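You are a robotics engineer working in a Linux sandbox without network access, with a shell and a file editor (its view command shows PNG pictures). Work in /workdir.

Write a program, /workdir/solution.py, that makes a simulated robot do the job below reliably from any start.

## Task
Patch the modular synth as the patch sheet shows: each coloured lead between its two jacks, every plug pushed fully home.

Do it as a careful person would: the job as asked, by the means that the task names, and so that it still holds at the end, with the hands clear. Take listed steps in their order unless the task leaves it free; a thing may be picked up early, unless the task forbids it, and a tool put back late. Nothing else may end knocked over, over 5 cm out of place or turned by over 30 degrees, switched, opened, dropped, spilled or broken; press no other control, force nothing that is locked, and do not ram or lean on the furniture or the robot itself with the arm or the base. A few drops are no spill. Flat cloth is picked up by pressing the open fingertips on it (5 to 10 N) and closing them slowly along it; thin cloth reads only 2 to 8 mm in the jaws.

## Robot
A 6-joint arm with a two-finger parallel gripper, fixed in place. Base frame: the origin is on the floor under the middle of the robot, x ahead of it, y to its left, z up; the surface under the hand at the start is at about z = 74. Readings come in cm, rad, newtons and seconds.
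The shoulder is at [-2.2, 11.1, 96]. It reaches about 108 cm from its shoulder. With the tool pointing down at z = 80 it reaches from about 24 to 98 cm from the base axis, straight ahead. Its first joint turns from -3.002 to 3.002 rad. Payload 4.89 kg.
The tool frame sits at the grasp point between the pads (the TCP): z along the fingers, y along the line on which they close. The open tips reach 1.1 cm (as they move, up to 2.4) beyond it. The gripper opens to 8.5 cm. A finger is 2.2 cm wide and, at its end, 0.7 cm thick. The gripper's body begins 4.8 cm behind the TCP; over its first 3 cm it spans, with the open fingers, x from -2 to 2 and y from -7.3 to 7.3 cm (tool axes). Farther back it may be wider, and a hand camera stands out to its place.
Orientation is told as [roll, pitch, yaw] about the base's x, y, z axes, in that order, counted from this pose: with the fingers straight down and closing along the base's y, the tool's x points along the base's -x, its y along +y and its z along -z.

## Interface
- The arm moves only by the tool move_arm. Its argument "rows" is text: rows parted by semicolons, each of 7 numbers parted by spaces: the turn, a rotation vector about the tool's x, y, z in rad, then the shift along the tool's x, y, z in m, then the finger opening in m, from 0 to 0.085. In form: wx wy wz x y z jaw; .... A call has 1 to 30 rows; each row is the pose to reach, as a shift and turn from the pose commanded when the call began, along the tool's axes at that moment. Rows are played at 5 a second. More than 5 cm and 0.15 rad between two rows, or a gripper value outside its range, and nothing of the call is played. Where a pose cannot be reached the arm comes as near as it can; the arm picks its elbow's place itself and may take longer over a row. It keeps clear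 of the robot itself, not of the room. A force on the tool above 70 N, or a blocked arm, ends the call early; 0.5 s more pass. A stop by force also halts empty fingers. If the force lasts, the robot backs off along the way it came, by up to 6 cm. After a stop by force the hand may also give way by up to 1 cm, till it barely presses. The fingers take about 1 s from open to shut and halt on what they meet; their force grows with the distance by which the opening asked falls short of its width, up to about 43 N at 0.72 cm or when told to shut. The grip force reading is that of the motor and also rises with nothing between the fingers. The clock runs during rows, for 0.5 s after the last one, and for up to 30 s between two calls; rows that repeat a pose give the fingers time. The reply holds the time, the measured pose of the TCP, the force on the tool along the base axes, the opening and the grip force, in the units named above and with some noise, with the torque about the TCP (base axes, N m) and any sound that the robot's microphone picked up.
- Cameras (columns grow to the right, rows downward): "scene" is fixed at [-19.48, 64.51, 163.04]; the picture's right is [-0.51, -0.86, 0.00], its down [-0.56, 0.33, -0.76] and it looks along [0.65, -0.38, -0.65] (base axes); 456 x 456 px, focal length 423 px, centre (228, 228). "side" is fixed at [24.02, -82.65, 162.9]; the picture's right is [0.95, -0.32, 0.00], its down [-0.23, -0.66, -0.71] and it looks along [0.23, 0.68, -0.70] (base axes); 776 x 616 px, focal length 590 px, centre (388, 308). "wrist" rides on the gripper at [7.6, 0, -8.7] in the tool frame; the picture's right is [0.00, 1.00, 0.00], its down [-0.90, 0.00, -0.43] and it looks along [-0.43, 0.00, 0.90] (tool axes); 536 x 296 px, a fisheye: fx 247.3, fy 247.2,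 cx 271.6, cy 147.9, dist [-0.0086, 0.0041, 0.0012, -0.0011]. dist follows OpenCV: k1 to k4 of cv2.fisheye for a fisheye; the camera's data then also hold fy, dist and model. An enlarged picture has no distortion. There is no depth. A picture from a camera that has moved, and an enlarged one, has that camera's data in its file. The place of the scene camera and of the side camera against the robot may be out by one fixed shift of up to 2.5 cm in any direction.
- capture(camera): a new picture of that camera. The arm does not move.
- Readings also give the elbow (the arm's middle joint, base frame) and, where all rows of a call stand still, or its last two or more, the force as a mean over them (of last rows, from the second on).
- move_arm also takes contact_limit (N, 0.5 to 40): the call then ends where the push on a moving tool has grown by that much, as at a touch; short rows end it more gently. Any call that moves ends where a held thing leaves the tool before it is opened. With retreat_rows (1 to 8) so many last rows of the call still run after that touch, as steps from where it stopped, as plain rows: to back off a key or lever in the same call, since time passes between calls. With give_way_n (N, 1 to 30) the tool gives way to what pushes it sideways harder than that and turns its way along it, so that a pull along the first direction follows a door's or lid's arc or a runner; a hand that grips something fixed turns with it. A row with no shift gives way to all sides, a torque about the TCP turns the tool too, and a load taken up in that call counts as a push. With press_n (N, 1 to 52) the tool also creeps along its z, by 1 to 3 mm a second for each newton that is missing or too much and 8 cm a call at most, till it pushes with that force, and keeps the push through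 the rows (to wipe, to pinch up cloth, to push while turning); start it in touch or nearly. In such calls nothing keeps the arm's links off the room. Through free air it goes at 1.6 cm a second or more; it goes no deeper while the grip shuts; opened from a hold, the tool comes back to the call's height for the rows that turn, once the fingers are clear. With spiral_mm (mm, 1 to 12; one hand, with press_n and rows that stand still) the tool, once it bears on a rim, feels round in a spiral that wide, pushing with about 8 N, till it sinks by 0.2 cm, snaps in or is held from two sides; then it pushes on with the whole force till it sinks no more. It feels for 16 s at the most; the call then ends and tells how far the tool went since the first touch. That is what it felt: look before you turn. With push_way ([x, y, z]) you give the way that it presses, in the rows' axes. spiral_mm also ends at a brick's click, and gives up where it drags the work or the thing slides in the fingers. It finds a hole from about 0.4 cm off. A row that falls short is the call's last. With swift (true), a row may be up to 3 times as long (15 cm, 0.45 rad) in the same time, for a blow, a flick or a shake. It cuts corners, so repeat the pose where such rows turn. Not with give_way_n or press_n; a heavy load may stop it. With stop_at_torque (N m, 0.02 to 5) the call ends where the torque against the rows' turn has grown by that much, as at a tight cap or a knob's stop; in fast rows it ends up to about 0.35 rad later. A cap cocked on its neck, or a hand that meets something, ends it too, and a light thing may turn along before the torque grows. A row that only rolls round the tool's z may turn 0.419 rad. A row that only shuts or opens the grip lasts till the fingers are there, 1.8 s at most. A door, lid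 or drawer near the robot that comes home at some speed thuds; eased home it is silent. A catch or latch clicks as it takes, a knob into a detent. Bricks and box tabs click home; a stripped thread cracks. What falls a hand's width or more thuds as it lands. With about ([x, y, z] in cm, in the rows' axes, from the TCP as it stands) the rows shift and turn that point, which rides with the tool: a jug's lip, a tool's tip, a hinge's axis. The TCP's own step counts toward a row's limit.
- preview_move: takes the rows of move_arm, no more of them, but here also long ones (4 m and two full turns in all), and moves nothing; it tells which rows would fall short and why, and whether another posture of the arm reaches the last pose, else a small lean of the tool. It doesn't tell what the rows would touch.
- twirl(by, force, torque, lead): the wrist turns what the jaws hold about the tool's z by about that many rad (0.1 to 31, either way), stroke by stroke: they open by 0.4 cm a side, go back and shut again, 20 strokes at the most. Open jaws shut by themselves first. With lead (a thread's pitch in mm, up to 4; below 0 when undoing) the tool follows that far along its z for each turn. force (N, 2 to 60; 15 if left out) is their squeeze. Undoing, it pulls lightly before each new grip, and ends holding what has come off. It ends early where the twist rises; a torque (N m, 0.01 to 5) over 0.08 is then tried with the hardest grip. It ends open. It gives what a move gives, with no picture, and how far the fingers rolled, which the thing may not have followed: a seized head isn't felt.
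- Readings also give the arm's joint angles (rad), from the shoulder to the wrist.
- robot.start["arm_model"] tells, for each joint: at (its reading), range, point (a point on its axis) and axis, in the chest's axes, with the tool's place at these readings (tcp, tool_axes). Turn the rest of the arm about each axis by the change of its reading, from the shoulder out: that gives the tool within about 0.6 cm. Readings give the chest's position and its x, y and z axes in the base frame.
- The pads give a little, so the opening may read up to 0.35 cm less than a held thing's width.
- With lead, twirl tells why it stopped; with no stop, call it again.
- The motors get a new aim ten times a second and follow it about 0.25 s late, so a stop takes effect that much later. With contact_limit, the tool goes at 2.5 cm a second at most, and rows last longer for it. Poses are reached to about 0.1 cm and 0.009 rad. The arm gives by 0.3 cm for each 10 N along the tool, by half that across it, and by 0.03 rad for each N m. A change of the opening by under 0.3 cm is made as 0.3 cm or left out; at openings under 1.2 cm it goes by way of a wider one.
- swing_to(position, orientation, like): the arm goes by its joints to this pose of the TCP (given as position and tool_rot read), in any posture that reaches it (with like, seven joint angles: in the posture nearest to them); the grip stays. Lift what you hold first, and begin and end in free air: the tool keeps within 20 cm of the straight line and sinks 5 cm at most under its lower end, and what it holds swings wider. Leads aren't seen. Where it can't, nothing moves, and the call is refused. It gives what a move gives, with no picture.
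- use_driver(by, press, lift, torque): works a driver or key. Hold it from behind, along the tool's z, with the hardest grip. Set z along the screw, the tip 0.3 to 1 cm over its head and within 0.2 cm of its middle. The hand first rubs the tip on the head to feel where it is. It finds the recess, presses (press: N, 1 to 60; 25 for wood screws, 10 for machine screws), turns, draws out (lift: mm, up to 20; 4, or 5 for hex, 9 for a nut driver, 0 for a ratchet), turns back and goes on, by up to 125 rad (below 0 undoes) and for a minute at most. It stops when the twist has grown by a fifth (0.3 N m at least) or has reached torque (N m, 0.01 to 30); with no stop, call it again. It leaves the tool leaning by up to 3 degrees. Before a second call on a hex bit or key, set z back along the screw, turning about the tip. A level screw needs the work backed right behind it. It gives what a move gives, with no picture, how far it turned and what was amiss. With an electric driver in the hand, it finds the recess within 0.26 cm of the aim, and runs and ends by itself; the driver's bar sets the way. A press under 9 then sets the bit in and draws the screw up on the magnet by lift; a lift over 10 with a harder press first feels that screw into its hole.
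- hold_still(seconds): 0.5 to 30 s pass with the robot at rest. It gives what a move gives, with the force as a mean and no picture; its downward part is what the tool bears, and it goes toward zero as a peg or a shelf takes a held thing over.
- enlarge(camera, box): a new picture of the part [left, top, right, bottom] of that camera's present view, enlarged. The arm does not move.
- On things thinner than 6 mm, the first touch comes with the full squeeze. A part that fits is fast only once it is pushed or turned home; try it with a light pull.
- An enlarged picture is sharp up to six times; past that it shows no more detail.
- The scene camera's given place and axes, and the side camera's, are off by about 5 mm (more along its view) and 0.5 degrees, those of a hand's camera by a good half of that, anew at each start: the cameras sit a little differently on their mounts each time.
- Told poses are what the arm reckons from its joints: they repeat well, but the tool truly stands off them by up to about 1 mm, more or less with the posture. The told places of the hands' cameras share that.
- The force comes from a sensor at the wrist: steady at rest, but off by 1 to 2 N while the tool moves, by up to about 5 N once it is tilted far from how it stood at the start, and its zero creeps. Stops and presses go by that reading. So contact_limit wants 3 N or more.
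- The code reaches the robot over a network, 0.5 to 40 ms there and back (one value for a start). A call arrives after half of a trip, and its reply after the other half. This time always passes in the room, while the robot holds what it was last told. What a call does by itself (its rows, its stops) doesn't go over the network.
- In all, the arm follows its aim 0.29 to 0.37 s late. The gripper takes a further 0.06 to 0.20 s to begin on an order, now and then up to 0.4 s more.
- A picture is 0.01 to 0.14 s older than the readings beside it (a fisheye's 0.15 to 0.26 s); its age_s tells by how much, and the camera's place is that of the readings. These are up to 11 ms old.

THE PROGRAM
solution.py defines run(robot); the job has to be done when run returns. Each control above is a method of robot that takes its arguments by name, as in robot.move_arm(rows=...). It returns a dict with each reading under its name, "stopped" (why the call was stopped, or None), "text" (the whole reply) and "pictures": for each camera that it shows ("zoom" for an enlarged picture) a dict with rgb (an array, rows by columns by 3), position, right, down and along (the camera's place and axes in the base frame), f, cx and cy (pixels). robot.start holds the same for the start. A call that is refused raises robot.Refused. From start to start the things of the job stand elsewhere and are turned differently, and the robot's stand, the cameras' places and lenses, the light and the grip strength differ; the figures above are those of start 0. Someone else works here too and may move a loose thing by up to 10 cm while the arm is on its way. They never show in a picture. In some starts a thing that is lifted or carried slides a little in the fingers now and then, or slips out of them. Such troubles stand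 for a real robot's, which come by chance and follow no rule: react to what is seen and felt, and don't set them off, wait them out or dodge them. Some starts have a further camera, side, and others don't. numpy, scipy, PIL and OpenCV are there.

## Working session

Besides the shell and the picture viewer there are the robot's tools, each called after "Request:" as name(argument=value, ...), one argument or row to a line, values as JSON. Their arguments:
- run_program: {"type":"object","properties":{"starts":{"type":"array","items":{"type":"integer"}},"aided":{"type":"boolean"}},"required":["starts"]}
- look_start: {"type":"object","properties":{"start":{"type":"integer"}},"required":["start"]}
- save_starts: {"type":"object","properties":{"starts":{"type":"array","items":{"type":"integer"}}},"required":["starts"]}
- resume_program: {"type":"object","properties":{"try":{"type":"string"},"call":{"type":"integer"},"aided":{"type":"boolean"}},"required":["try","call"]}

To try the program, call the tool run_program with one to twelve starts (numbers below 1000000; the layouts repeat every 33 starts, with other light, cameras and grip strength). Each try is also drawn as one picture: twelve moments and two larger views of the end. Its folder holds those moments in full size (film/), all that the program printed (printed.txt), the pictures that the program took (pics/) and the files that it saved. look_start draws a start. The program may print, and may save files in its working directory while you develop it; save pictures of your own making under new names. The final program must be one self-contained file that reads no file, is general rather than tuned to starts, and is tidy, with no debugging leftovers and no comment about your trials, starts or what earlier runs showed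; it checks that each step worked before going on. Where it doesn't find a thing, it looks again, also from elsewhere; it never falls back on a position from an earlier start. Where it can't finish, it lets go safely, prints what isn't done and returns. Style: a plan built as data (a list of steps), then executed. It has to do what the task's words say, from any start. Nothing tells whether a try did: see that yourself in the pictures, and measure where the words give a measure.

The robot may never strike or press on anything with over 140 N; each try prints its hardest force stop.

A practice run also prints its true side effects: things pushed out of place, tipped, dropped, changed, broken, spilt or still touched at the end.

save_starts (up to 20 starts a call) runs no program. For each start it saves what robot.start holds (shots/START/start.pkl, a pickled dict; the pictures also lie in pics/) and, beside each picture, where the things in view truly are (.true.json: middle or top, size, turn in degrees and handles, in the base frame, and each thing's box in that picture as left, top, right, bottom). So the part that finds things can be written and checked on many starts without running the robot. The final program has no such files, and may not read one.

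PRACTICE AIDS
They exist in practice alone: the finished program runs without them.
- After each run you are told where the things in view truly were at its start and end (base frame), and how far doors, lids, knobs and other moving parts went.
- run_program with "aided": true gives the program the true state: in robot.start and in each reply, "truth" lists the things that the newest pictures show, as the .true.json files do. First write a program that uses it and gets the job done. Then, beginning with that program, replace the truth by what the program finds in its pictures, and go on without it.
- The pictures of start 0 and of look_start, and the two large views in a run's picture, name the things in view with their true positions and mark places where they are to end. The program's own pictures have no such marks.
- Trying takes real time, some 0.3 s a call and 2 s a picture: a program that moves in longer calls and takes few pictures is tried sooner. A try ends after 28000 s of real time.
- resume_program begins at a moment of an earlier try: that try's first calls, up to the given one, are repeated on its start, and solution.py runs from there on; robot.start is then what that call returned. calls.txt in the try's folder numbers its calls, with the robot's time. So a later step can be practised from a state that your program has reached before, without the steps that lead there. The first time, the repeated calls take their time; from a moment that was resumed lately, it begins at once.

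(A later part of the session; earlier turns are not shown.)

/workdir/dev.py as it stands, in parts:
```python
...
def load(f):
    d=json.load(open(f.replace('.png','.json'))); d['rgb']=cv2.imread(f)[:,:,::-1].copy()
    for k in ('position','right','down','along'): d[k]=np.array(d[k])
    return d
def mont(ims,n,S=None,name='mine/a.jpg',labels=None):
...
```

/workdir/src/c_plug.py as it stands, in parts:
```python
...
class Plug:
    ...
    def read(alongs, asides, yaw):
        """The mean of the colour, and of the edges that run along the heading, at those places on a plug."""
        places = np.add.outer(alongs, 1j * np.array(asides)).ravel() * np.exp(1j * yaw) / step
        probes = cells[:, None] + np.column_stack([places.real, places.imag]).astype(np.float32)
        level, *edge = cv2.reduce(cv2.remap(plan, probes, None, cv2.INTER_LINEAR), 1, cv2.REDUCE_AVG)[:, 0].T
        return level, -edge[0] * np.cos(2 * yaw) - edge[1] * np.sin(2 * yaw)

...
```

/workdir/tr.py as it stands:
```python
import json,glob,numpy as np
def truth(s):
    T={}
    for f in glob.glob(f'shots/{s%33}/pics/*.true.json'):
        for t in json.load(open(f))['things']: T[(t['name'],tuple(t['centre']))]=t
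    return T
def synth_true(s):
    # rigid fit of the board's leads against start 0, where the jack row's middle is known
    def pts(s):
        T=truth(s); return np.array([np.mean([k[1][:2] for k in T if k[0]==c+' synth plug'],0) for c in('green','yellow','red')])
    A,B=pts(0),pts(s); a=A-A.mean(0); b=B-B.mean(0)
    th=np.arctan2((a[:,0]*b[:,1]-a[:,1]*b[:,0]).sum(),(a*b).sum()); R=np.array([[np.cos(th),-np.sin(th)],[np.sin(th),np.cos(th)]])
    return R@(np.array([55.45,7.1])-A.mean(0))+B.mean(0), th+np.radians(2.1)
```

```bash
cd /workdir && sed -n 1,420p src/f_job.py
```

```text
FINGERTIP, FINGER_HALF_WIDTH = 2.39, 1.1
GRIP_BEHIND_FACE, GRIP_BELOW_TCP = 1.55, 2.0
APPROACH_JAW, RELEASE_JAW = 2.2, 1.6
HOVER_Z, LOW_HANG_Z, HIGH_HANG_Z = 98.0, 118.0, 127.0
LANE_LENGTH, EASY_REACH = 24.0, 88.0
HOME_GAP = 0.045
SNAG_FORCE, EASY_PUSH, FIRM_PUSH = 8.0, 8.5, 11.5
TWIST = np.radians(12)
SLANTS = np.radians([0, 5, 10, 12.5, 15, -5, -10, -15, 17.5, 20, 22.5, 25])
STEADY = 4
ATTEMPTS = 5

# Corners of the nearly shut gripper and of its camera, in the tool's axes.
GRIPPER = np.array([(x, sign * y, z) for sign in (-1, 0, 1) for xs, y, zs in [
    ((-1.3, 1.3), 2.0, (2.4, 0.0)), ((-2.0, 2.0), 4.2, (-2.5,)), ((-2.0, 2.0), 7.0, (-5.0, -9.0)),
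    ((-4.5, 4.5), 3.5, (-8.0, -14.0)), ((7.0, 10.5), 2.5, (-6.0, -11.0))] for x in xs for z in zs])

Grasp = namedtuple("Grasp", "position yaw lean")


def square(centre, half):
    return [centre + [a, b, 0] for a in (-half, half) for b in (-half, half)]


def at_height(position, z):
    return np.array([position[0], position[1], z])


def grasp_at(point, yaw, lean, rise, below):
    """The pose that has the point between the pads, with the fingers' lowest corner that far below it."""
    slant = lean - rise
    depth = FINGERTIP - (below - FINGER_HALF_WIDTH * abs(np.sin(slant))) / np.cos(slant)
    return Grasp(point - depth * tool_axes(yaw, lean)[:, 2], yaw, lean)


def plug_grasp(plug, slant):
    return grasp_at(plug.at(-GRIP_BEHIND_FACE), plug.yaw, plug.rise + slant, plug.rise, 0.39)


class Patcher:
    """Finds the synth and the leads, and plugs them in."""

    def __init__(self, robot):
        self.robot, self.hand = robot, Hand(robot)
        self.panel = self.lettering = None
        self.patches = {}
        self.places = {}
        self.gaps = {}
        self.presses = Counter()
        self.inspected = set()
        self.grip = None

    # Looking

    def rise(self, height=HOVER_Z):
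        if self.hand.position[2] < height - 0.5:
            self.hand.go(at_height(self.hand.position, height))

    def look_from(self, pose, points):
        """An enlarged picture of the points from that pose, reached from above with open fingers."""
        self.rise(min(pose[0][2], HOVER_Z))
        self.hand.jaw = OPEN
        self.hand.go(*pose, settle=STEADY)
        return self.hand.zoom(points)

    def look_down(self, target, half, yaw, height, shifts):
        """Enlarged pictures of the target from above, one for each sideways shift of the camera."""
        views = []
        for shift in sorted(shifts, key=lambda shift: -shift @ (self.hand.position - target)):
            eye = at_height(target, max(target[2] + height, 102.0)) + shift - 0.22 * height * heading(yaw)
            views.append(self.look_from((eye - tool_axes(yaw) @ CAMERA_PLACE, yaw, 0.0), square(target, half)))
        return views

    def find_synth(self):
        hand = self.hand
        views = [View(picture) for name, picture in self.robot.start["pictures"].items() if name != "wrist"]
        self.rise(HIGH_HANG_Z)
        for turn in (None, 0.0, 0.8, -0.8):
            way = bearing(synth_candidates(views)[0].middle) if turn is None else turn
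            hand.go(at_height(SHOULDER + 42 * heading(way), HIGH_HANG_Z), way, 0.25)
            picture = hand.look().picture
            views.append(View(picture | {"rgb": picture["rgb"][:int(picture["cy"] + 0.14 * picture["f"])]}))
            for guess in synth_candidates(views, 1 if turn is None else 2):
                for distance, lean in ((36, 0.52), (42, 0.62)):
                    view = self.look_from(hand.aim_camera(guess.middle, distance, guess.yaw, lean),
                                          [guess.point(right, 0, up) for right in (-28, 0, 28) for up in (-6, 6)])
                    panel = find_jack_row(view, guess)
                    keep("row", [view], self)  # dev
                    if panel and self.measure_panel(view, panel):
                        return
        raise Trouble("the synth was not found")

    def measure_panel(self, view, panel):
        """Fix the jacks' places, and the hand camera's mounting with them, from views all round."""
        hand = self.hand
        sightings = [sight_jacks(view, panel, 0.5)]
        for right, distance, turn, lean in [(-14, 22, 0, 30), (0, 22, 0, 30), (14, 22, 0, 30), (12, 20, -45, 15),
                                            (14, 17, 0, 0), (0, 17, 0, 0), (-14, 17, 0, 0), (-12, 20, 45, 15)]:
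            hand.go(*hand.aim_camera(panel.point(right, 0), distance, panel.yaw + np.radians(turn), np.radians(lean)),
                    settle=STEADY)
            view = hand.zoom([panel.point(right + aside, 0, up) for aside in (-8.5, 8.5) for up in (-1, 2)])
            sightings.append(sight_jacks(view, panel, 1.0))
            if len(sightings[-1][1]) < 2 and len(sightings) <= 4:
                return False
            panel, mount, miss = fit_panel(sightings, panel, hand.mount, True)
            hand.mount = mount
        log("panel", panel.middle, np.degrees(panel.yaw), miss * 10, [len(s[1]) for s in sightings])  # dev
        if miss > 0.05 or sum(len(jacks) >= 2 for _, jacks, _ in sightings) < 7:
            hand.mount = np.zeros(6)
            return False
        self.panel = panel
        self.lettering = PanelPrint([View(picture, mount) for picture, _, _ in sightings[1:4]], panel)
        keep("ref", [View(s[0]) for s in sightings[1:4]], self)  # dev
        return True

    def follow_panel(self, views):
        """Bring the panel's pose up to date; tells whether the views showed it."""
        trials = (Panel(self.panel.point(0, out), self.panel.yaw) for out in (0.0, -0.7, 0.7))
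        panel = next(filter(None, (self.lettering.follow(views, trial) for trial in trials)), None)
        log("panel moved", panel and self.panel.local(panel.middle)[:2], panel and np.degrees(panel.yaw - self.panel.yaw))  # dev
        self.panel = panel or self.panel
        return panel is not None

    def find_panel_again(self):
        last = self.panel
        for distance, right in ((34, 0), (40, -8), (40, 8)):
            view = self.look_from(self.hand.aim_camera(last.point(right, 0), distance, last.yaw, 0.5),
                                  [last.point(right + aside, 0, up) for aside in (-28, 0, 28) for up in (-6, 6)])
            keep("again", [view], self)  # dev
            panel = self.lettering.search(view, last)
            if panel:
                self.panel = panel
                return
        raise Trouble("the synth is not where it was")

    def read_sheet(self):
        panel = self.panel
        for right, up, out in ((0, 28, 0), (-10, 26, 0), (10, 26, 0), (0, 24, 10), (-20, 30, 5), (20, 30, 5)):
            for aside in (0, -12, 12):
                view = self.look_from((panel.point(right, out, up), panel.yaw, np.radians(42)),
                                      [panel.point(aside + across, -35, z) for across in (-25, 25) for z in (-5, 20)])
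                self.patches = read_patches(view, panel.right) or {}
                if len(self.patches) == len(COLOURS):
                    log(self.patches)  # dev
                    return
                keep("sheet", [view], self)  # dev
        raise Trouble("the patch sheet could not be read")

    def bench_guesses(self, right, out, turn, colours, detailed=False):
        """(score, colour, plug) for what may be loose plugs round that place on the bench, best first."""
        panel = self.panel
        centre, yaw = at_height(panel.point(right, out), BOARD_Z), panel.yaw + turn
        pose = self.hand.aim_camera(centre + 4 * heading(yaw), 46, yaw, -0.15)
        guesses = []
        for middle, half in [(corner, 14) for corner in square(centre, 12)] if detailed else [(centre, 24)]:
            view = self.look_from(pose, square(middle, half))
            keep("wide", [view], self)  # dev
            guesses += [(score, colour, plug) for colour in colours
                        for score, plug in spot_plugs(view, colour, middle, 2.6 * half, BOARD_Z)
                        if self.on_bench(view, colour, plug)]
        return sorted(guesses, key=lambda guess: -guess[0])

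    def on_bench(self, view, colour, plug):
        """Whether the view shows the bench at the plug's place, and not the synth or a plug in one of its jacks."""
        right, out, up = self.panel.local(np.linspace(plug.middle, view.position, 80)).T
        hidden = (np.abs(right) < 22.5) & (out > -TOP_DEPTH - 0.5) & (out < 0.3) & (up < JACK_BELOW_TOP)
        for jack in self.patches[colour]:
            if self.gaps.get(jack) is not None:
                hidden |= np.linalg.norm([right - self.panel.offset(jack), out - 1.5, up], axis=0) < 1.8
        return abs(right[0]) < 80 and -30 < out[0] < 21 and not hidden.any()

    def survey(self):
        """Note roughly where each lead's plugs lie."""
        guesses = [guess for right in (-46, 0, 46) for guess in self.bench_guesses(right, 0, 0.0, self.patches)]
        for _, colour, plug in sorted(guesses, key=lambda guess: guess[0]):
            self.places[colour] = self.panel.local(plug.middle)[:2]
        log("survey", *[(c, max(g[0] for g in guesses if g[1] == c), self.places[c]) for c in self.places])  # dev

    def close_look(self, colour, guess):
        """The plugs of that colour near the guess, and the pair of views that shows them."""
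        turn = np.clip(wrist_turn(guess.middle, guess.yaw), -2.6, 2.6)
        yaw = turn - wrist_turn(guess.middle, 0.0)
        across = unit(np.cross(UP, guess.axis))
        views = self.look_down(guess.middle, 7, yaw, 29, [6 * across, -6 * across])
        keep("near" + colour, views, self)  # dev
        plugs = place_plugs(views, colour, guess.middle, 16)
        log(colour, *[(self.panel.local(p.middle), np.degrees([wrap(p.yaw - self.panel.yaw), p.rise]), p.m) for p in plugs])  # dev
        return plugs, views

    def find_plugs(self, colour, search):
        """Look for a lead's loose plugs where it was last seen, then from other sides, then at the places to search."""
        last = [self.places[colour]] if colour in self.places else []
        looks = [(place, turn, detailed) for places, turn, detailed in [
            (last, 0.0, False), (last, 0.0, True), (search, 0.0, False), (last, 1.2, True), (last, -1.2, True),
            (search, 0.0, True)] for place in places]
        for (right, out), turn, detailed in looks:
            tried = []
            for score, _, guess in self.bench_guesses(np.clip(right, -52, 52), np.clip(out, -6, 6), turn, [colour], detailed):
                if len(tried) < 2 and score > 0.17 and all(np.linalg.norm(guess.middle - other) > 5 for other in tried):
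                    tried.append(guess.middle)
                    plugs, views = self.close_look(colour, guess)
                    if plugs:
                        self.places[colour] = self.panel.local(plugs[0].middle)[:2]
                        return plugs, views
        return [], []

    def inspect(self, jack):
        """Measure how far from home the plugs in and around that jack are; None stands for an empty jack."""
        if jack in self.inspected:
            return
        for again in (False, True):
            middle = np.clip(jack, 1, JACKS - 2)
            views = self.look_down(self.panel.jack(middle, 1.0), 7, self.panel.yaw, 20,
                                   [4 * self.panel.right, -4 * self.panel.right])
            keep("check", views, self)  # dev
            if self.follow_panel(views):
                break
            if again:
                raise Trouble("the panel's lettering does not show")
            self.find_panel_again()
        for colour, ends in self.patches.items():
            for end in ends:
                if abs(end - middle) <= 1:
                    self.gaps[end] = jack_gap(views, colour, self.panel.jack(end), self.panel.inward)
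                    self.inspected.add(end)
        log("GAP", jack, *[(j, self.gaps[j]) for j in sorted(self.inspected) if abs(j - middle) <= 1 and self.gaps[j] is not None])  # dev

    # Taking hold

    def possible(self, grasp):
        """Whether the arm reaches the grasp with the gripper clear of the synth and of the plugs in it."""
        axes = tool_axes(grasp.yaw, grasp.lean)
        corners = grasp.position + GRIPPER @ axes.T
        right, out, _ = self.panel.local(corners).T
        front = np.where(corners[:, 2] < self.panel.middle[2] + 2, 4.5, 0.7)
        hits = (np.abs(right) < 23) & (out > -TOP_DEPTH - 1.5) & (out < front) & (corners[:, 2] < SYNTH_TOP_Z - 0.1)
        hits |= (GRIPPER[:, 2] < 0) & (corners[:, 2] < BOARD_Z + 1.2)
        return (not hits.any() and abs(wrist_turn(grasp.position, grasp.yaw)) < WRIST_RANGE
                and stretch(grasp.position + 0.5 * UP, axes) < LONGEST_STRETCH)

    def crowding(self, grasp, leads, radius):
        """How many points of leads lie where the fingers come down."""
        x, y, z = ((leads - grasp.position) @ tool_axes(grasp.yaw, grasp.lean)).T
        return np.sum((np.abs(x) < FINGER_HALF_WIDTH) & (np.abs(y) > radius + 0.3) & (np.abs(y) < APPROACH_JAW / 2 + 0.8)
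                      & (z < FINGERTIP) & (z > -4))

    def choose_plug(self, plugs, views, crowd):
        """The plug that is easiest to take and the fingers' slant to it, or None."""
        options = []
        for plug in plugs:
            slants = [slant for slant in SLANTS if self.possible(plug_grasp(plug, slant))]
            if slants:
                grasp = plug_grasp(plug, slants[0])
                crowding = self.crowding(grasp, lead_points(views, None, plug.middle, 3), BARREL_RADIUS)
                log("option", np.degrees(slants[0]), crowding)  # dev
                if crowding <= crowd:
                    cost = abs(slants[0]) + crowding / 100 + np.linalg.norm(grasp.position - SHOULDER) / 1000
                    options.append((cost, plug, slants[0]))
        return min(options, key=lambda option: option[0])[1:] if options else None

    def come_over(self, grasp, height, jaw=APPROACH_JAW):
        """Bring the narrowed fingers straight down to that height over the grasp."""
        self.rise()
        self.hand.jaw = jaw
        self.inspected.clear()
        position, yaw, lean = grasp
        if self.hand.through([(at_height(position, max(HOVER_Z, position[2] + height)), yaw, lean),
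                              (position + height * UP, yaw, lean)], step=3.0, settle=STEADY):
            raise Trouble("the hand met something on its way down")

    def pinch(self, grasp, spare, lift):
        """Feel down to the grasp, or to the bench where that comes first, and shut the fingers."""
        hand = self.hand
        position, yaw, lean = grasp
        if hand.go(position + 0.9 * UP, yaw, lean, step=1.0, contact_limit=6):
            raise Trouble("something is under the fingers")
        touched = hand.go(position - spare * UP, yaw, lean, step=0.15, contact_limit=4)
        log("pinch", bool(touched), hand.position - position)  # dev
        hand.go(at_height(position, hand.position[2] + lift if touched else position[2] - spare / 2), yaw, lean)
        hand.set_jaw(0.0)

    def take(self, colour, views, plug, slant):
        """Make sure from close above that the plug still lies there, and take it by its barrel."""
        self.come_over(plug_grasp(plug, slant), 6.0)
        view = self.hand.zoom(square(plug.middle, 3))
        keep("last" + colour, [view], self)  # dev
        here, matches = fit_plug([view], colour, plug)
        if matches[0] < 0.6 or not has_colour([view], here, colour):
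            raise Trouble(f"the {colour} plug is no longer where it was seen")
        seen, _ = fit_plug([*views, view], colour, plug)
        log("last look", matches, _, here.middle - plug.middle, seen.middle - plug.middle, np.degrees(seen.rise - plug.rise))  # dev
        self.pinch(plug_grasp(seen, slant), 0.3, 0.13)
        self.note_grip(seen)

    def note_grip(self, plug):
        hand = self.hand
        self.grip = Plug((plug.face - hand.position) @ hand.axes * [1, 0, 1], plug.axis @ hand.axes * [1, 0, 1])
        log("width", hand.width, self.grip.face, self.grip.axis)  # dev
        if not self.holds_plug():
            raise Trouble("the fingers did not close on a plug")

    def holds_plug(self):
        return abs(self.hand.width - 2 * BARREL_RADIUS) < 0.15

    def carry(self, goals, **options):
        stopped = self.hand.through(goals, **options)
        if stopped or not self.holds_plug():
            raise Trouble(stopped or "the plug has slipped")

    def rake(self, plug):
        """Draw a plug that lies out of reach nearer, with the fingertips set down beyond it."""
        hand = self.hand
        yaw = -2.8 - wrist_turn(plug.middle, 0.0)
        beyond = 0.5 + (0.9 + abs(np.cos(yaw - plug.yaw))) / max(abs(np.sin(yaw - plug.yaw)), 0.4)
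        corner = plug.at(-BARREL_LENGTH) - beyond * heading(yaw) - BARREL_RADIUS * UP
        for lean in -np.radians(np.arange(0, 55, 2)):
            position = corner - tool_axes(yaw, lean) @ [-FINGER_HALF_WIDTH, 0, FINGERTIP]
            if stretch(position + 3 * UP, tool_axes(yaw, lean)) < LONGEST_STRETCH:
                break
        self.come_over(Grasp(position, yaw, lean), 3.0, 0.6)
        touched = hand.go(position - 0.4 * UP, yaw, lean, step=0.3, contact_limit=4)
        log("rake", np.degrees(lean), touched, hand.position - position)  # dev
        if hand.position[2] < position[2] + 0.5:
            position = at_height(position, hand.position[2] + (0.2 if touched else 0.6))
        else:
            position = hand.position
        distance = np.linalg.norm((corner - SHOULDER)[:2]) - EASY_REACH
        stopped = hand.through([(position, yaw, lean), (position + distance * heading(yaw), yaw, lean)],
                               step=1.0, contact_limit=10)
        log("raked", distance, stopped); snap("raked", self); give_up(self)  # dev
        hand.go(hand.position - 1.5 * heading(yaw) + 2 * UP, yaw, lean)

    def haul(self, colour, side):
        """Draw a lead by its cable onto the free end of the board, where its plugs can be taken."""
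        hand, panel = self.hand, self.panel
        right, out = self.places[colour]
        centre = at_height(panel.point(right, out), BOARD_Z + 1)
        centre += 7 * unit(at_height(SHOULDER, centre[2]) - centre)
        yaw = bearing(centre - SHOULDER)
        views = self.look_down(centre, 19, yaw, 40, [8 * heading(yaw + turn) for turn in (1.0, -1.0, np.pi)])
        keep("cable" + colour, views, self)  # dev
        leads = lead_points(views, None, centre, 22)
        options = []
        for middle, way in cable_pieces(lead_points(views, colour, centre, 22)):
            for yaw, lean in itertools.product((way, way + np.pi), np.radians([0, 10, 20, 30, 40])):
                grasp = grasp_at(middle, yaw, lean, 0.0, CABLE_RADIUS)
                if panel.local(middle)[1] < 19 and self.possible(grasp):
                    from_plug = np.linalg.norm(panel.local(middle)[:2] - (right, out))
                    cost = 3 * lean + self.crowding(grasp, leads, CABLE_RADIUS) / 10 - min(from_plug, 14) / 14
                    options.append((cost + abs(wrist_turn(middle, yaw)) / 10, grasp))
        if not options:
            raise Trouble(f"the {colour} lead cannot be reached")
        cost, grasp = min(options, key=lambda option: option[0])
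        log("haul", cost, panel.local(grasp.position), np.degrees([wrap(grasp.yaw - panel.yaw), grasp.lean]), len(options))  # dev
        self.come_over(grasp, 5.0)
        self.pinch(grasp, 0.7, 0.05)
        log("cable width", hand.width)  # dev
        if not 0.1 < hand.width < 1.1:
            raise Trouble("the fingers did not close on the cable")
        start = panel.local(hand.position)
        if abs(start[0]) > 32:
            side = np.sign(start[0])
            path = [(hand.position + 4 * UP, grasp.yaw, grasp.lean)]
        else:
            path = [(at_height(hand.position, HIGH_HANG_Z), grasp.yaw, 0.0),
                    (at_height(panel.point(side * 40, -8), HIGH_HANG_Z), grasp.yaw, 0.0),
                    (at_height(panel.point(side * 40, -8), 105), grasp.yaw, 0.0)]
        rest = at_height(panel.point(side * 31, 10), BOARD_Z + FINGERTIP + 1)
        stopped = hand.through(path + [(rest + 4 * UP, grasp.yaw, 0.0), (rest, grasp.yaw, 0.0)], step=2.0)
        self.places[colour] = (side * 38, 0)
        if stopped:
            raise Trouble(stopped)
        hand.set_jaw(APPROACH_JAW)

    def let_go(self, side):
        """Lay down beside the synth whatever the fingers hold, and lift the hand clear."""
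        hand, panel = self.hand, self.panel
        holding = hand.jaw == 0 and hand.width > 0.1
        right, out, up = panel.local(hand.position)
        if holding and abs(right) < 23 and out < 6 and abs(up) < 6:
            holding = not hand.nudge(-2.5 * panel.inward, rows=16, contact_limit=6)
        if holding and hand.position[2] > BOARD_Z + 4:
            rest = at_height(panel.point(side * 29, 6), BOARD_Z + FINGERTIP)
            height = panel.middle[2] + 9
            hand.through([(at_height(hand.position, max(height, hand.position[2] - 10)), hand.yaw, hand.lean),
                          (at_height(rest, height), panel.yaw, 0.0), (rest + 3 * UP, panel.yaw, 0.0)],
                         contact_limit=SNAG_FORCE)
            hand.go(at_height(hand.position, rest[2]), step=0.5, contact_limit=5)
        if hand.jaw < RELEASE_JAW:
            hand.set_jaw(RELEASE_JAW)
        self.rise()

    # Carrying and plugging

    def jack_pose(self, jack, out, up=0.0):
        """The hand's pose that has the held plug level, with its face that far out from the jack."""
        lean = np.arcsin(self.grip.axis[2])
        return self.panel.jack(jack, out) + up * UP - tool_axes(self.panel.yaw, lean) @ self.grip.face, self.panel.yaw, lean

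    def lay_out(self, colour, jack, attempt):
        """Lift the whole lead clear, then trail its free plug along the bench beside the synth on the way to the jack."""
        hand, panel = self.hand, self.panel
        side = np.sign(panel.offset(jack))
        right, out, _ = panel.local(hand.position)
        height = LOW_HANG_Z if side * right > 30 else HIGH_HANG_Z
        yaw = panel.yaw + side * np.pi / 4
        tangled = attempt > 0 or abs(right) < 30
        far, lane = panel.offset(jack) + side * LANE_LENGTH, (2.0, -1.0, 4.0)[attempt % 3]

        def over(right, out, z):
            return at_height(panel.point(right, out), z)

        self.carry([(hand.position + 6 * UP, hand.yaw, hand.lean),
                    (over(np.clip(right, -42, 42), np.clip(out, 0, 6), height), hand.yaw, 0.0)],
                   contact_limit=SNAG_FORCE if tangled else None)
        self.carry([(over(far, lane, height), yaw, 0.0)], step=3.0)
        self.places[colour] = (far, 6)
        self.carry([(over(far, lane, 114), yaw, 0.0), (over(far - side * 14, lane + 2, 104), yaw, 0.0),
```

```bash
cd /workdir && sed -n 420,640p src/f_job.py; cat dev.py m.py; ls; ls mine | head -50
```

```text
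        self.carry([(over(far, lane, 114), yaw, 0.0), (over(far - side * 14, lane + 2, 104), yaw, 0.0),
                    self.jack_pose(jack, 3.0, 7.0)], step=2.0)

    def bring(self, jack):
        """Carry a lead's second plug low over the row to its jack."""
        hand = self.hand
        pose = self.jack_pose(jack, 3.0, 7.0)
        clear = at_height(hand.position + 3 * unit(pose[0] - hand.position), max(pose[0][2], hand.position[2] + 3))
        self.carry([(hand.position + 3 * UP, hand.yaw, hand.lean), (clear, hand.yaw, hand.lean), pose],
                   contact_limit=SNAG_FORCE)

    def check_grip(self, colour):
        """See how the plug has shifted in the fingers."""
        hand, before = self.hand, self.grip
        view = hand.zoom([hand.position + hand.axes @ (before.at(along) + [0, aside, 0])
                          for along in (-5.2, 1.8) for aside in (-2, 2)])
        keep("held" + colour, [view], self)  # dev
        ends = plug_ends(view, colour, Plug(hand.position + hand.axes @ before.face, hand.axes @ before.axis))
        if ends is None:
            raise Trouble(f"the {colour} plug does not show between the fingers")
        eye = (view.position - hand.position) @ hand.axes
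        rays = [unit((end - view.position) @ hand.axes) for end in ends if end is not None]

        def moved(x):
            axis = Rotation.from_rotvec([0, x[2], 0]).apply(before.axis)
            return Plug(before.at(-GRIP_BEHIND_FACE) + [x[0], 0, x[1]] + GRIP_BEHIND_FACE * axis, axis)

        def misses(x):
            plug = moved(x)
            marks = plug.face - BARREL_RADIUS * np.cross(plug.axis, [0, -1, 0]), plug.at(-BARREL_LENGTH - SLEEVE_LENGTH - 0.04)
            return [np.cross(mark - eye, ray)[1] / 0.03 for mark, ray in zip(marks, rays)] + list(x / [0.15, 0.08, 0.04])

        change = least_squares(misses, np.zeros(3)).x
        log("slip", change[:2], np.degrees(change[2]), len(rays))  # dev
        self.grip = moved(change)
        if np.linalg.norm(change[:2]) > 0.8 or self.grip.face[0] > -FINGER_HALF_WIDTH + 0.4:
            raise Trouble(f"the {colour} plug has slid too far in the fingers")

    def push(self, zero, step, twisting=False):
        """One step into the jack, yielding to side loads; gives the gap left and the force against it."""
        hand, panel = self.hand, self.panel
        aside, _, lift = panel.local(panel.middle + hand.force - zero)
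        shift = 0.008 * aside * panel.right + 0.014 * lift * UP + step * panel.inward
        stopped = hand.twist(shift, self.grip.face, TWIST) if twisting else hand.nudge(shift)
        if stopped or not self.holds_plug():
            raise Trouble(stopped or "the plug has slipped")
        gap = panel.local(hand.position + hand.axes @ self.grip.face)[1]
        trace(gap, panel.local(panel.middle + hand.force - zero))  # dev
        return gap, (zero - hand.force) @ panel.inward

    def insert(self, colour, jack):
        """From above the jack: find the hole with the pin, then press the plug home."""
        hand = self.hand
        right = self.panel.offset(jack)
        view = hand.zoom([self.panel.point(np.clip(right + aside, -22, 22), 0, up) for aside in (-14, 14) for up in (0, 3)])
        keep("pre", [view], self)  # dev
        if not self.follow_panel([view]):
            self.carry([self.jack_pose(jack, 6.0, 11.0)])
            if not self.follow_panel([hand.zoom([self.panel.point(right + aside, 0, 2) for aside in (-16, 16)])]):
                raise Trouble("the panel is not where it was")
            self.carry([self.jack_pose(jack, 3.0, 7.0)])
        self.check_grip(colour)
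        self.carry([self.jack_pose(jack, 2.6, 3.0), self.jack_pose(jack, 2.3)], step=1.0, contact_limit=7)
        for up in (0.0, -0.22, 0.22, -0.45, 0.45):
            self.carry([self.jack_pose(jack, 2.0, up)], step=0.5)
            zero = hand.force
            gap, force = self.push(zero, 0.5)
            while gap > 0.65 and force < 7:
                gap, force = self.push(zero, 0.25)
            log("enter", up, traced())  # dev
            if gap < 0.95:
                hand.nudge(-0.02 * force * self.panel.inward)
                self.gaps[jack] = gap + 0.015 * force
                self.press(jack)
                return
            hand.nudge(-0.8 * self.panel.inward, rows=2)
        raise Trouble(f"the pin did not find jack {jack + 1}")

    def grip_in_jack(self, jack):
        """Take a fresh, square hold of the plug that sticks in the jack."""
        hand = self.hand
        plug = Plug(self.panel.jack(jack, max(self.gaps[jack], 0.0)), self.panel.inward)
        grasp = Grasp(plug.at(-GRIP_BEHIND_FACE - 0.1) + (GRIP_BELOW_TCP - 0.1) * UP, self.panel.yaw, 0.0)
        if hand.jaw > 0:
            self.come_over(grasp, 4.0)
        hand.set_jaw(RELEASE_JAW)
        if hand.go(*grasp, step=1.0, turn=0.06, contact_limit=7):
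            raise Trouble("something is under the fingers")
        zero = hand.force
        hand.set_jaw(0.0)
        self.note_grip(plug)
        return zero

    def press(self, jack):
        """Push the plug up against the panel, twisting it to and fro, as a bare push would shove the synth."""
        hand, panel = self.hand, self.panel
        zero = self.grip_in_jack(jack)
        self.presses[jack] += 1
        gap, force = self.push(zero, 0.25)
        for _ in range(12):
            ahead = np.clip(gap + 0.05, 0.1, 0.25)
            gap, force = self.push(zero, np.clip(ahead + 0.025 * (EASY_PUSH - force), 0.05, 0.3), twisting=True)
            if gap < -0.17 or force > FIRM_PUSH + 20 * max(gap - 0.12, 0):
                break
        log("press", jack, traced())  # dev
        hand.nudge(-0.02 * force * panel.inward)
        hand.set_jaw(RELEASE_JAW)
        hand.go(hand.position + 5 * UP - 0.3 * panel.inward, step=2.0)

    def fetch(self, colour, jack, mate, attempt):
        """Get a plug of the lead into the jack, or the lead into a better place for that."""
        half_done = self.gaps.get(mate) is not None
        search = [(self.panel.offset(mate), 6)] if half_done else [(right, 0) for right in (-46, 0, 46)]
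        plugs, views = self.find_plugs(colour, search)
        choice = self.choose_plug(plugs, views, crowd=60 if attempt == 2 and not half_done else np.inf)
        nearest = min(plugs, key=lambda plug: np.linalg.norm(plug.middle - SHOULDER), default=None)
        if choice:
            self.take(colour, views, *choice)
            if half_done:
                self.bring(jack)
            else:
                self.lay_out(colour, jack, attempt)
            self.insert(colour, jack)
        elif nearest and np.linalg.norm((nearest.middle - SHOULDER)[:2]) > EASY_REACH + 2:
            self.rake(nearest)
        elif colour in self.places and not half_done:
            self.haul(colour, np.sign(self.panel.offset(jack)))
        else:
            raise Trouble(f"the {colour} lead was not found")

    def is_home(self, jack):
        """Whether the plug sits flush; after repeated presses a hairline is put down to the measurement."""
        gap = self.gaps.get(jack)
        return gap is not None and gap <= HOME_GAP * (2 if self.presses[jack] > 2 else 1)

    def connect(self, colour, jack, mate):
        """See to it that the jack holds a plug of that colour, fully home."""
        if self.gaps.get(jack) is not None:
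            self.inspect(jack)
        for attempt in range(ATTEMPTS):
            if self.is_home(jack):
                return
            try:
                if self.gaps.get(jack) is None:
                    self.fetch(colour, jack, mate, attempt)
                else:
                    self.press(jack)
            except Trouble as trouble:
                print(f"{colour} lead, jack {jack + 1}: {trouble}")
                log("TROUBLE", colour, jack, trouble); snap("trouble", self); give_up(self)  # dev
                self.let_go(np.sign(self.panel.offset(mate if self.gaps.get(mate) is not None else jack)))
            self.inspect(jack)
        if not self.is_home(jack):
            raise Trouble("no plug is home in it")

    def withdraw(self):
        self.rise(LOW_HANG_Z)
        self.hand.set_jaw(OPEN)


Step = namedtuple("Step", "name action arguments")


def lead_order(patcher):
    """(colour, outer jack, inner jack) for each lead, so that those which lie in the others' way come first."""
    def ends(colour):
        return sorted(patcher.patches[colour], key=lambda jack: -abs(patcher.panel.offset(jack)))

    def rank(colour):
        side = np.sign(patcher.panel.offset(ends(colour)[0]))
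        others = [patcher.places[other] for other in waiting if other != colour and other in patcher.places]
        right, out = patcher.places.get(colour, (50, 0))
        in_front = abs(right) < 46 and out > 5
        return sum(20 < side * a < 46 and b > 5 for a, b in others), not in_front, -abs(right) if in_front else abs(right)

    waiting, order = list(patcher.patches), []
    while waiting:
        colour = min(waiting, key=rank)
        waiting.remove(colour)
        order.append((colour, *ends(colour)))
    return order


def patching_plan(patcher):
    return [Step(f"{colour} plug home in jack {jack + 1} from the left", patcher.connect, (colour, jack, mate))
            for colour, outer, inner in lead_order(patcher) for jack, mate in ((outer, inner), (inner, outer))]


def execute(plan, patcher, stop_at_failure=False):
    """Carry out the steps; gives those that did not work out."""
    failed = []
    for index, step in enumerate(plan):
        try:
            step.action(*step.arguments)
        except (Trouble, patcher.robot.Refused) as trouble:
            print(f"{step.name}: {trouble}")
            log("FAILED", step.name, trouble)  # dev
            if stop_at_failure:
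                return plan[index:]
            failed.append(step)
    return failed


def run(robot):
    patcher = Patcher(robot)
    preparation = [Step("find the synth", patcher.find_synth, ()), Step("read the patch sheet", patcher.read_sheet, ()),
                   Step("look over the leads", patcher.survey, ())]
    undone = execute(preparation, patcher, stop_at_failure=True)
    if not undone:
        plan = patching_plan(patcher)
        execute(plan, patcher)
        for _ in range(3):
            patcher.inspected.clear()
            undone = execute(sorted(plan, key=lambda step: step.arguments[1]), patcher)
            if all(step.arguments[1] in patcher.inspected for step in plan):
                break
        final(patcher)  # dev
    undone += execute([Step("lift the hand clear", patcher.withdraw, ())], patcher)
    print("Not done: " + "; ".join(step.name for step in undone) if undone else "All plugs are home.")
import pickle,glob,json,sys
for _f in sorted(glob.glob('src/*.py')): exec(compile(open(_f).read(),_f,'exec'))
from tr import *
def load(f):
    d=json.load(open(f.replace('.png','.json'))); d['rgb']=cv2.imread(f)[:,:,::-1].copy()
    for k in ('position','right','down','along'): d[k]=np.array(d[k])
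    return d
def mont(ims,n,S=None,name='mine/a.jpg',labels=None):
    S=S or min(536,1600//n); out=[]
    for i,im in enumerate(ims):
        if im.ndim==2: im=cv2.cvtColor((np.clip(im,0,1)*255).astype(np.uint8) if im.dtype!=np.uint8 else im,cv2.COLOR_GRAY2RGB)
        s=S/max(im.shape[:2]); im=cv2.resize(im[:,:,::-1],None,fx=s,fy=s,interpolation=cv2.INTER_AREA)
        o=np.zeros((S,S,3),np.uint8); o[:im.shape[0],:im.shape[1]]=im[:S,:S]
        if labels: cv2.putText(o,str(labels[i]),(3,14),0,0.5,(255,0,255),2)
        out.append(o)
    while len(out)%n: out.append(out[0]*0)
    cv2.imwrite(name,np.vstack([np.hstack(out[i:i+n]) for i in range(0,len(out),n)]),[1,90])
def kept(pat):
    K=pickle.load(open(sorted(glob.glob(f'runs/{pat}*/kept.pkl'))[0],'rb'))
    for k in K:
        for p in k['pics']:
            if p['rgb'].ndim<3: p['rgb']=cv2.imdecode(p['rgb'],1)
        k['V']=[View(p,k['mount']) for p in k['pics']]; k['P']=k['panel'] and Panel(*k['panel'])
    return K
# python3 m.py NCOLS run:idx,idx run:idx ...
exec(open('dev.py').read())
ims=[];L=[]
for a in sys.argv[2:]:
    r,ix=a.split(':'); K=kept(r)
    for i in ix.split(','):
        k=K[int(i)]
        for p in k['pics']: ims.append(p['rgb']); L.append(f"{r[-2:]} {i} {k['name']}")
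mont(ims,int(sys.argv[1]),labels=L)
base.py
body.py
c1.py
c2.py
c3.py
c4.py
c5.py
dev.py
devlog.py
f1.py
f2.py
f3.py
f4.py
f5.py
f6.py
g1.py
g2.py
g3.py
g4.py
g5.py
k.py
lay.py
m.py
mine
mk.sh
mkset.py
mont.py
pics
resume.py
runs
sh.py
shots
solution.py
src
src_old14
start0
t1.py
t10.py
t11.py
t2.py
t3.py
t4.py
t5.py
t6.py
t7.py
t8.py
t9.py
tr.py
D.pkl
a.jpg
a.png
b.png
let012_start2.pkl
let014_start18.pkl
let014_start2.pkl
let014_start5.pkl
m_scene_0.jpg
m_scene_1.jpg
m_scene_2.jpg
m_side_0.jpg
m_side_1.jpg
m_side_2.jpg
near_old.pkl
set.pkl
set2.pkl
state_014_start2_96.pkl
y.pkl
```

```bash
cd /workdir && grep -n "def unplug" -A45 src_old14/f_job.py; cat runs/021_start82/log.txt | cut -c1-260 | head -150
```

```text
495:    def unplug(self, jack):
496-        self.grip_in_jack(jack)
497-        self.gaps[jack] = None
498-        self.hand.nudge(-2.6 * self.panel.inward, rows=14)
499-        if not self.holds_plug():
500-            raise Trouble("the plug has slipped")
501-
502-    def fetch(self, colour, jack, mate, attempt):
503-        """Get a plug of the lead into the jack, or the lead into a better place for that."""
504-        half_done = self.gaps.get(mate) is not None
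505-        plugs, leads = self.find_plugs(colour, everywhere=not half_done)
506-        choice = self.choose_plug(plugs, leads, crowd=15 * 2 ** attempt)
507-        if choice:
508-            self.take(colour, *choice)
509-            if half_done:
510-                self.bring(jack)
511-            else:
512-                self.lay_out(colour, jack, attempt)
513-            self.insert(colour, jack)
514-        elif half_done:
515-            if self.inspect(mate) is not None:
516-                self.unplug(mate)
517-                self.lay_out(colour, mate, attempt + 1)
518-                self.insert(colour, mate)
519-        elif colour in self.places:
520-            self.haul(colour, np.sign(self.panel.offset(jack)))
521-        else:
522-            raise Trouble(f"the {colour} lead was not found")
523-
524-    def connect(self, colour, jack, mate):
525-        """See to it that the jack holds a plug of that colour, fully home."""
526-        gap = self.inspect(jack) if jack in self.gaps else None
527-        for attempt in range(ATTEMPTS):
528-            if gap is not None and gap <= HOME_GAP:
529-                return
530-            try:
531-                if gap is None:
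532-                    self.fetch(colour, jack, mate, attempt)
533-                else:
534-                    self.press(jack)
535-            except Trouble as trouble:
536-                print(f"{colour} lead, jack {jack + 1}: {trouble}")
537-                log("TROUBLE", colour, jack, trouble); snap("trouble", self)  # dev
538-                self.let_go(np.sign(self.panel.offset(mate if self.gaps.get(mate) is not None else jack)))
539-                if self.gaps.get(mate) is not None:
540-                    self.inspect(mate)
# 0 row 8.10 call 5
panel [59.38 48.12 84.71] 45.06 0.08 [16 6 6 6 6 6 6 6 7]
# 1 ref 29.80 call 21
{'blue': [0, 3], 'yellow': [1, 10], 'green': [2, 8], 'red': [5, 7], 'orange': [9, 12], 'purple': [11, 13], 'pink': [14, 15]}
# 2 wide 38.70 call 26
# 3 wide 54.80 call 28
# 4 wide 69.30 call 30
survey [green 0.53 [-41.58 -12.67]] [red 0.72 [-7.31 10.12]] [purple 0.70 [-38.60 14.32]] [yellow 0.32 [37.36 -12.74]] [orange 0.57 [56.87 -6.32]] [pink 0.63 [-38.60 10.13]] [blue 0.57 [-64.78 -1.83]]
# 5 wide 85.00 call 32
# 6 nearpurple 92.20 call 36
purple [[-38.71 14.26 -9.27] [89.97 0.05] [1.00 1.00]] [[-38.71 10.06 -9.26] [90.13 0.28] [1.00 1.00]]
option 0.00 154
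option 0.00 31
# 7 lastpurple 98.50 call 39
last look [0.79] [1.00 1.00 1.00] [-0.09 0.11 -0.11] [0.00 0.01 -0.03] -1.11
pinch True [-0.02 -0.01 -0.03]
width 0.96 [-1.56 -0.00 2.05] [-1.00 0.00 0.00]
# 8 pre 123.10 call 47
panel moved [0.01 -0.03] -0.05
# 9 heldpurple 123.10 call 48
slip [-0.02 -0.01] -0.32 2
enter 0.00 1.52:-0,0.2,-0 1.25:0,0.4,-0 1.07:-0,1.9,1 0.79:1,2.8,0 0.60:0,4.9,0
width 0.96 [-1.63 -0.00 1.94] [-1.00 -0.00 0.00]
press 13 0.62:-1,6.5,1 0.20:-0,3.8,-0 0.02:-0,7.1,1 -0.01:-1,10.0,1 -0.05:-1,11.0,1 -0.08:-0,10.7,1 -0.12:-1,12.0,1
# 10 check 177.90 call 74
panel moved [-0.01 -0.07] 0.08
GAP 13 [13 -0.00]
# 11 wide 183.80 call 77
# 12 nearpurple 190.80 call 81
purple [[34.51 9.20 -9.27] [-77.15 -1.44] [1.00 1.00]]
option 0.00 1390
# 13 lastpurple 196.20 call 84
last look [1.00] [1.00 1.00 1.00] [0.03 -0.00 -0.06] [0.01 0.00 0.02] 1.00
pinch True [-0.01 0.00 0.26]
width 0.89 [-1.56 0.00 2.39] [-1.00 0.00 0.00]
# 14 pre 221.30 call 90
panel moved [-0.00 0.00] 0.03
# 15 heldpurple 221.30 call 91
slip [-0.01 0.00] 0.39 2
TROUBLE purple 11 stopped in row 3: the held thing left the tool; the commanded pose is now the measured one
# 16 trouble 229.80 call 97
# 17 check 236.80 call 103
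panel moved [0.01 0.00] 0.00
GAP 11
# 18 wide 243.30 call 106
# 19 nearpurple 249.10 call 110
purple
# 20 nearpurple 260.70 call 115
purple
# 21 wide 270.30 call 118
# 22 wide 272.10 call 120
# 23 wide 274.50 call 122
# 24 wide 276.20 call 124
# 25 nearpurple 281.20 call 128
purple
# 26 nearpurple 291.80 call 132
purple
# 27 wide 300.70 call 135
# 28 nearpurple 306.00 call 139
purple
# 29 nearpurple 312.70 call 143
purple
# 30 wide 318.90 call 146
# 31 wide 320.70 call 148
# 32 wide 323.10 call 150
# 33 wide 324.80 call 152
# 34 nearpurple 330.00 call 156
purple
# 35 wide 337.50 call 159
# 36 wide 339.30 call 161
# 37 wide 341.60 call 163
# 38 wide 343.30 call 165
# 39 nearpurple 349.90 call 169
purple
# 40 nearpurple 361.50 call 174
purple
# 41 wide 370.60 call 177
# 42 wide 372.80 call 179
# 43 wide 374.90 call 181
# 44 wide 377.20 call 183
# 45 nearpurple 386.10 call 187
purple
# 46 nearpurple 392.10 call 191
purple
TROUBLE purple 11 the purple lead was not found
# 47 trouble 392.10 call 192
# 48 wide 402.40 call 196
# 49 nearpurple 408.10 call 200
purple
# 50 nearpurple 420.20 call 205
purple
# 51 wide 429.60 call 208
# 52 wide 431.40 call 210
# 53 wide 433.80 call 212
# 54 wide 435.50 call 214
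# 55 nearpurple 440.80 call 218
purple
# 56 nearpurple 451.40 call 222
purple
# 57 wide 461.30 call 225
# 58 nearpurple 466.60 call 229
purple
# 59 nearpurple 478.70 call 234
purple
# 60 wide 491.30 call 238
# 61 wide 493.10 call 240
# 62 wide 495.40 call 242
# 63 wide 497.20 call 244
# 64 nearpurple 508.50 call 249
purple
# 65 nearpurple 515.50 call 253
purple
# 66 wide 523.30 call 256
# 67 wide 525.10 call 258
# 68 wide 527.50 call 260
# 69 wide 529.20 call 262
# 70 nearpurple 535.80 call 266
purple
# 71 nearpurple 547.40 call 271
purple
# 72 wide 556.40 call 274
# 73 wide 558.60 call 276
# 74 wide 560.80 call 278
# 75 wide 563.10 call 280
# 76 nearpurple 572.10 call 284
purple
# 77 nearpurple 578.00 call 288
purple
TROUBLE purple 11 the purple lead was not found
# 78 trouble 578.00 call 289
# 79 wide 588.60 call 293
# 80 nearpurple 594.50 call 297
purple
# 81 nearpurple 606.00 call 302
purple
# 82 wide 616.50 call 305
# 83 wide 618.30 call 307
# 84 wide 620.70 call 309
# 85 wide 622.40 call 311
# 86 nearpurple 627.40 call 315
purple
# 87 nearpurple 637.80 call 319
purple
# 88 wide 646.70 call 322
# 89 nearpurple 655.80 call 326
purple
# 90 nearpurple 668.20 call 331
purple
# 91 wide 674.50 call 334
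# 92 wide 676.30 call 336
```

```bash
cd /workdir && cat mkset.py; cat t11.py; cat > t12.py <<'EOF'
exec(open('dev.py').read())
S=pickle.load(open('mine/set2.pkl','rb'))
print(list(S))
k=S['021_start91']; print(k.keys()); print(k['ref'].keys() if isinstance(k['ref'],dict) else type(k['ref']))
def dec(p): 
    p=dict(p)
    if p['rgb'].ndim<3: p['rgb']=cv2.imdecode(p['rgb'],1)
    return p
ims=[];L=[]
for n in ['021_start91','021_start82','021_start95','021_start65']:
    k=S[n]
    for p in k['ref']['pics']: ims.append(dec(p)['rgb']); L.append(n)
    ims.append(dec(k['row']['pics'][0])['rgb']); L.append(n)
mont(ims,4,labels=L)
EOF
python3 t12.py
```

```text
exec(open('dev.py').read())
import os
near=[];check=[];wide=[];held=[];last=[]
for run in ['010_start0','010_start18','011_start0','012_start2','013_start2','014_start2','014_start5','014_start18']:
    if not os.path.exists(f'runs/{run}/kept.pkl'): print('none',run); continue
    try: K=kept(run)
    except Exception as e: print(run,e); continue
    seen=[]
    for i,k in enumerate(K):
        n=k['name']; V=k['V']
        r=V[0].ray(np.array(V[0].rgb.shape[1::-1])/2); cen=V[0].position+r*(BOARD_Z-V[0].position[2])/r[2]
        key=(n,V[0].position,V[0].axes[:,0])
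        if any(n==a and np.linalg.norm(V[0].position-b)<1.5 and c@key[2]>0.98 for a,b,c in seen) and (n!='check' or i>130): continue
        seen.append(key)
        item=dict(run=run,i=i,name=n,pics=[dict(p,rgb=cv2.imencode('.png',p['rgb'])[1]) for p in k['pics']],mount=k['mount'],panel=k['panel'],cen=cen,pose=k['pose'],grip=k['grip'])
        if n.startswith('near') and len(V)==2: near.append(item)
        elif n=='check' and len(V)==2: check.append(item)
        elif n=='wide': wide.append(item)
    print(run,len(K),len(near),len(check),len(wide))
pickle.dump(dict(near=near,check=check,wide=wide),open('mine/set.pkl','wb'))
exec(open('dev.py').read())
import os
PAT={'blue': [0, 3], 'yellow': [1, 10], 'green': [2, 8], 'red': [5, 7], 'orange': [9, 12], 'purple': [11, 13], 'pink': [14, 15]}
COL={j:c for c in PAT for j in PAT[c]}
S={}
for d in sorted(glob.glob('runs/019*')+glob.glob('runs/02[01]*')):
    run=d[5:]; K=kept(run); r=[k for k in K if k['name']=='ref'][-1]
    fs=sorted(glob.glob(d+'/pics/*zoom.png')); sheet=load(fs[9])
    enc=lambda k:dict(k,V=None,P=None,pics=[dict(p,rgb=cv2.imencode('.png',p['rgb'])[1]) for p in k['pics']])
    S[run]=dict(ref=enc(r),row=enc([k for k in K if k['name']=='row'][-1]),sheet=sheet,wide=[enc(k) for k in K if k['name']=='wide'][:3],check=[enc(k) for k in K if k['name']=='check'][-9:],
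      near=[enc(k) for k in K if k['name'].startswith('near')][:16])
pickle.dump(S,open('mine/set2.pkl','wb'))
mont([S[r]['sheet']['rgb'] for r in S],6,labels=[r[9:] for r in S])
['019_start2', '019_start5', '020_start46', '020_start49', '020_start51', '020_start57', '020_start58', '020_start61', '020_start62', '020_start64', '021_start33', '021_start36', '021_start37', '021_start40', '021_start41', '021_start44', '021_start52', '021_start65', '021_start71', '021_start82', '021_start91', '021_start95']
dict_keys(['ref', 'row', 'sheet', 'wide', 'check', 'near'])
dict_keys(['name', 'pics', 'panel', 'mount', 'pose', 'grip', 'gaps', 'places', 'jaw', 'V', 'P'])
```

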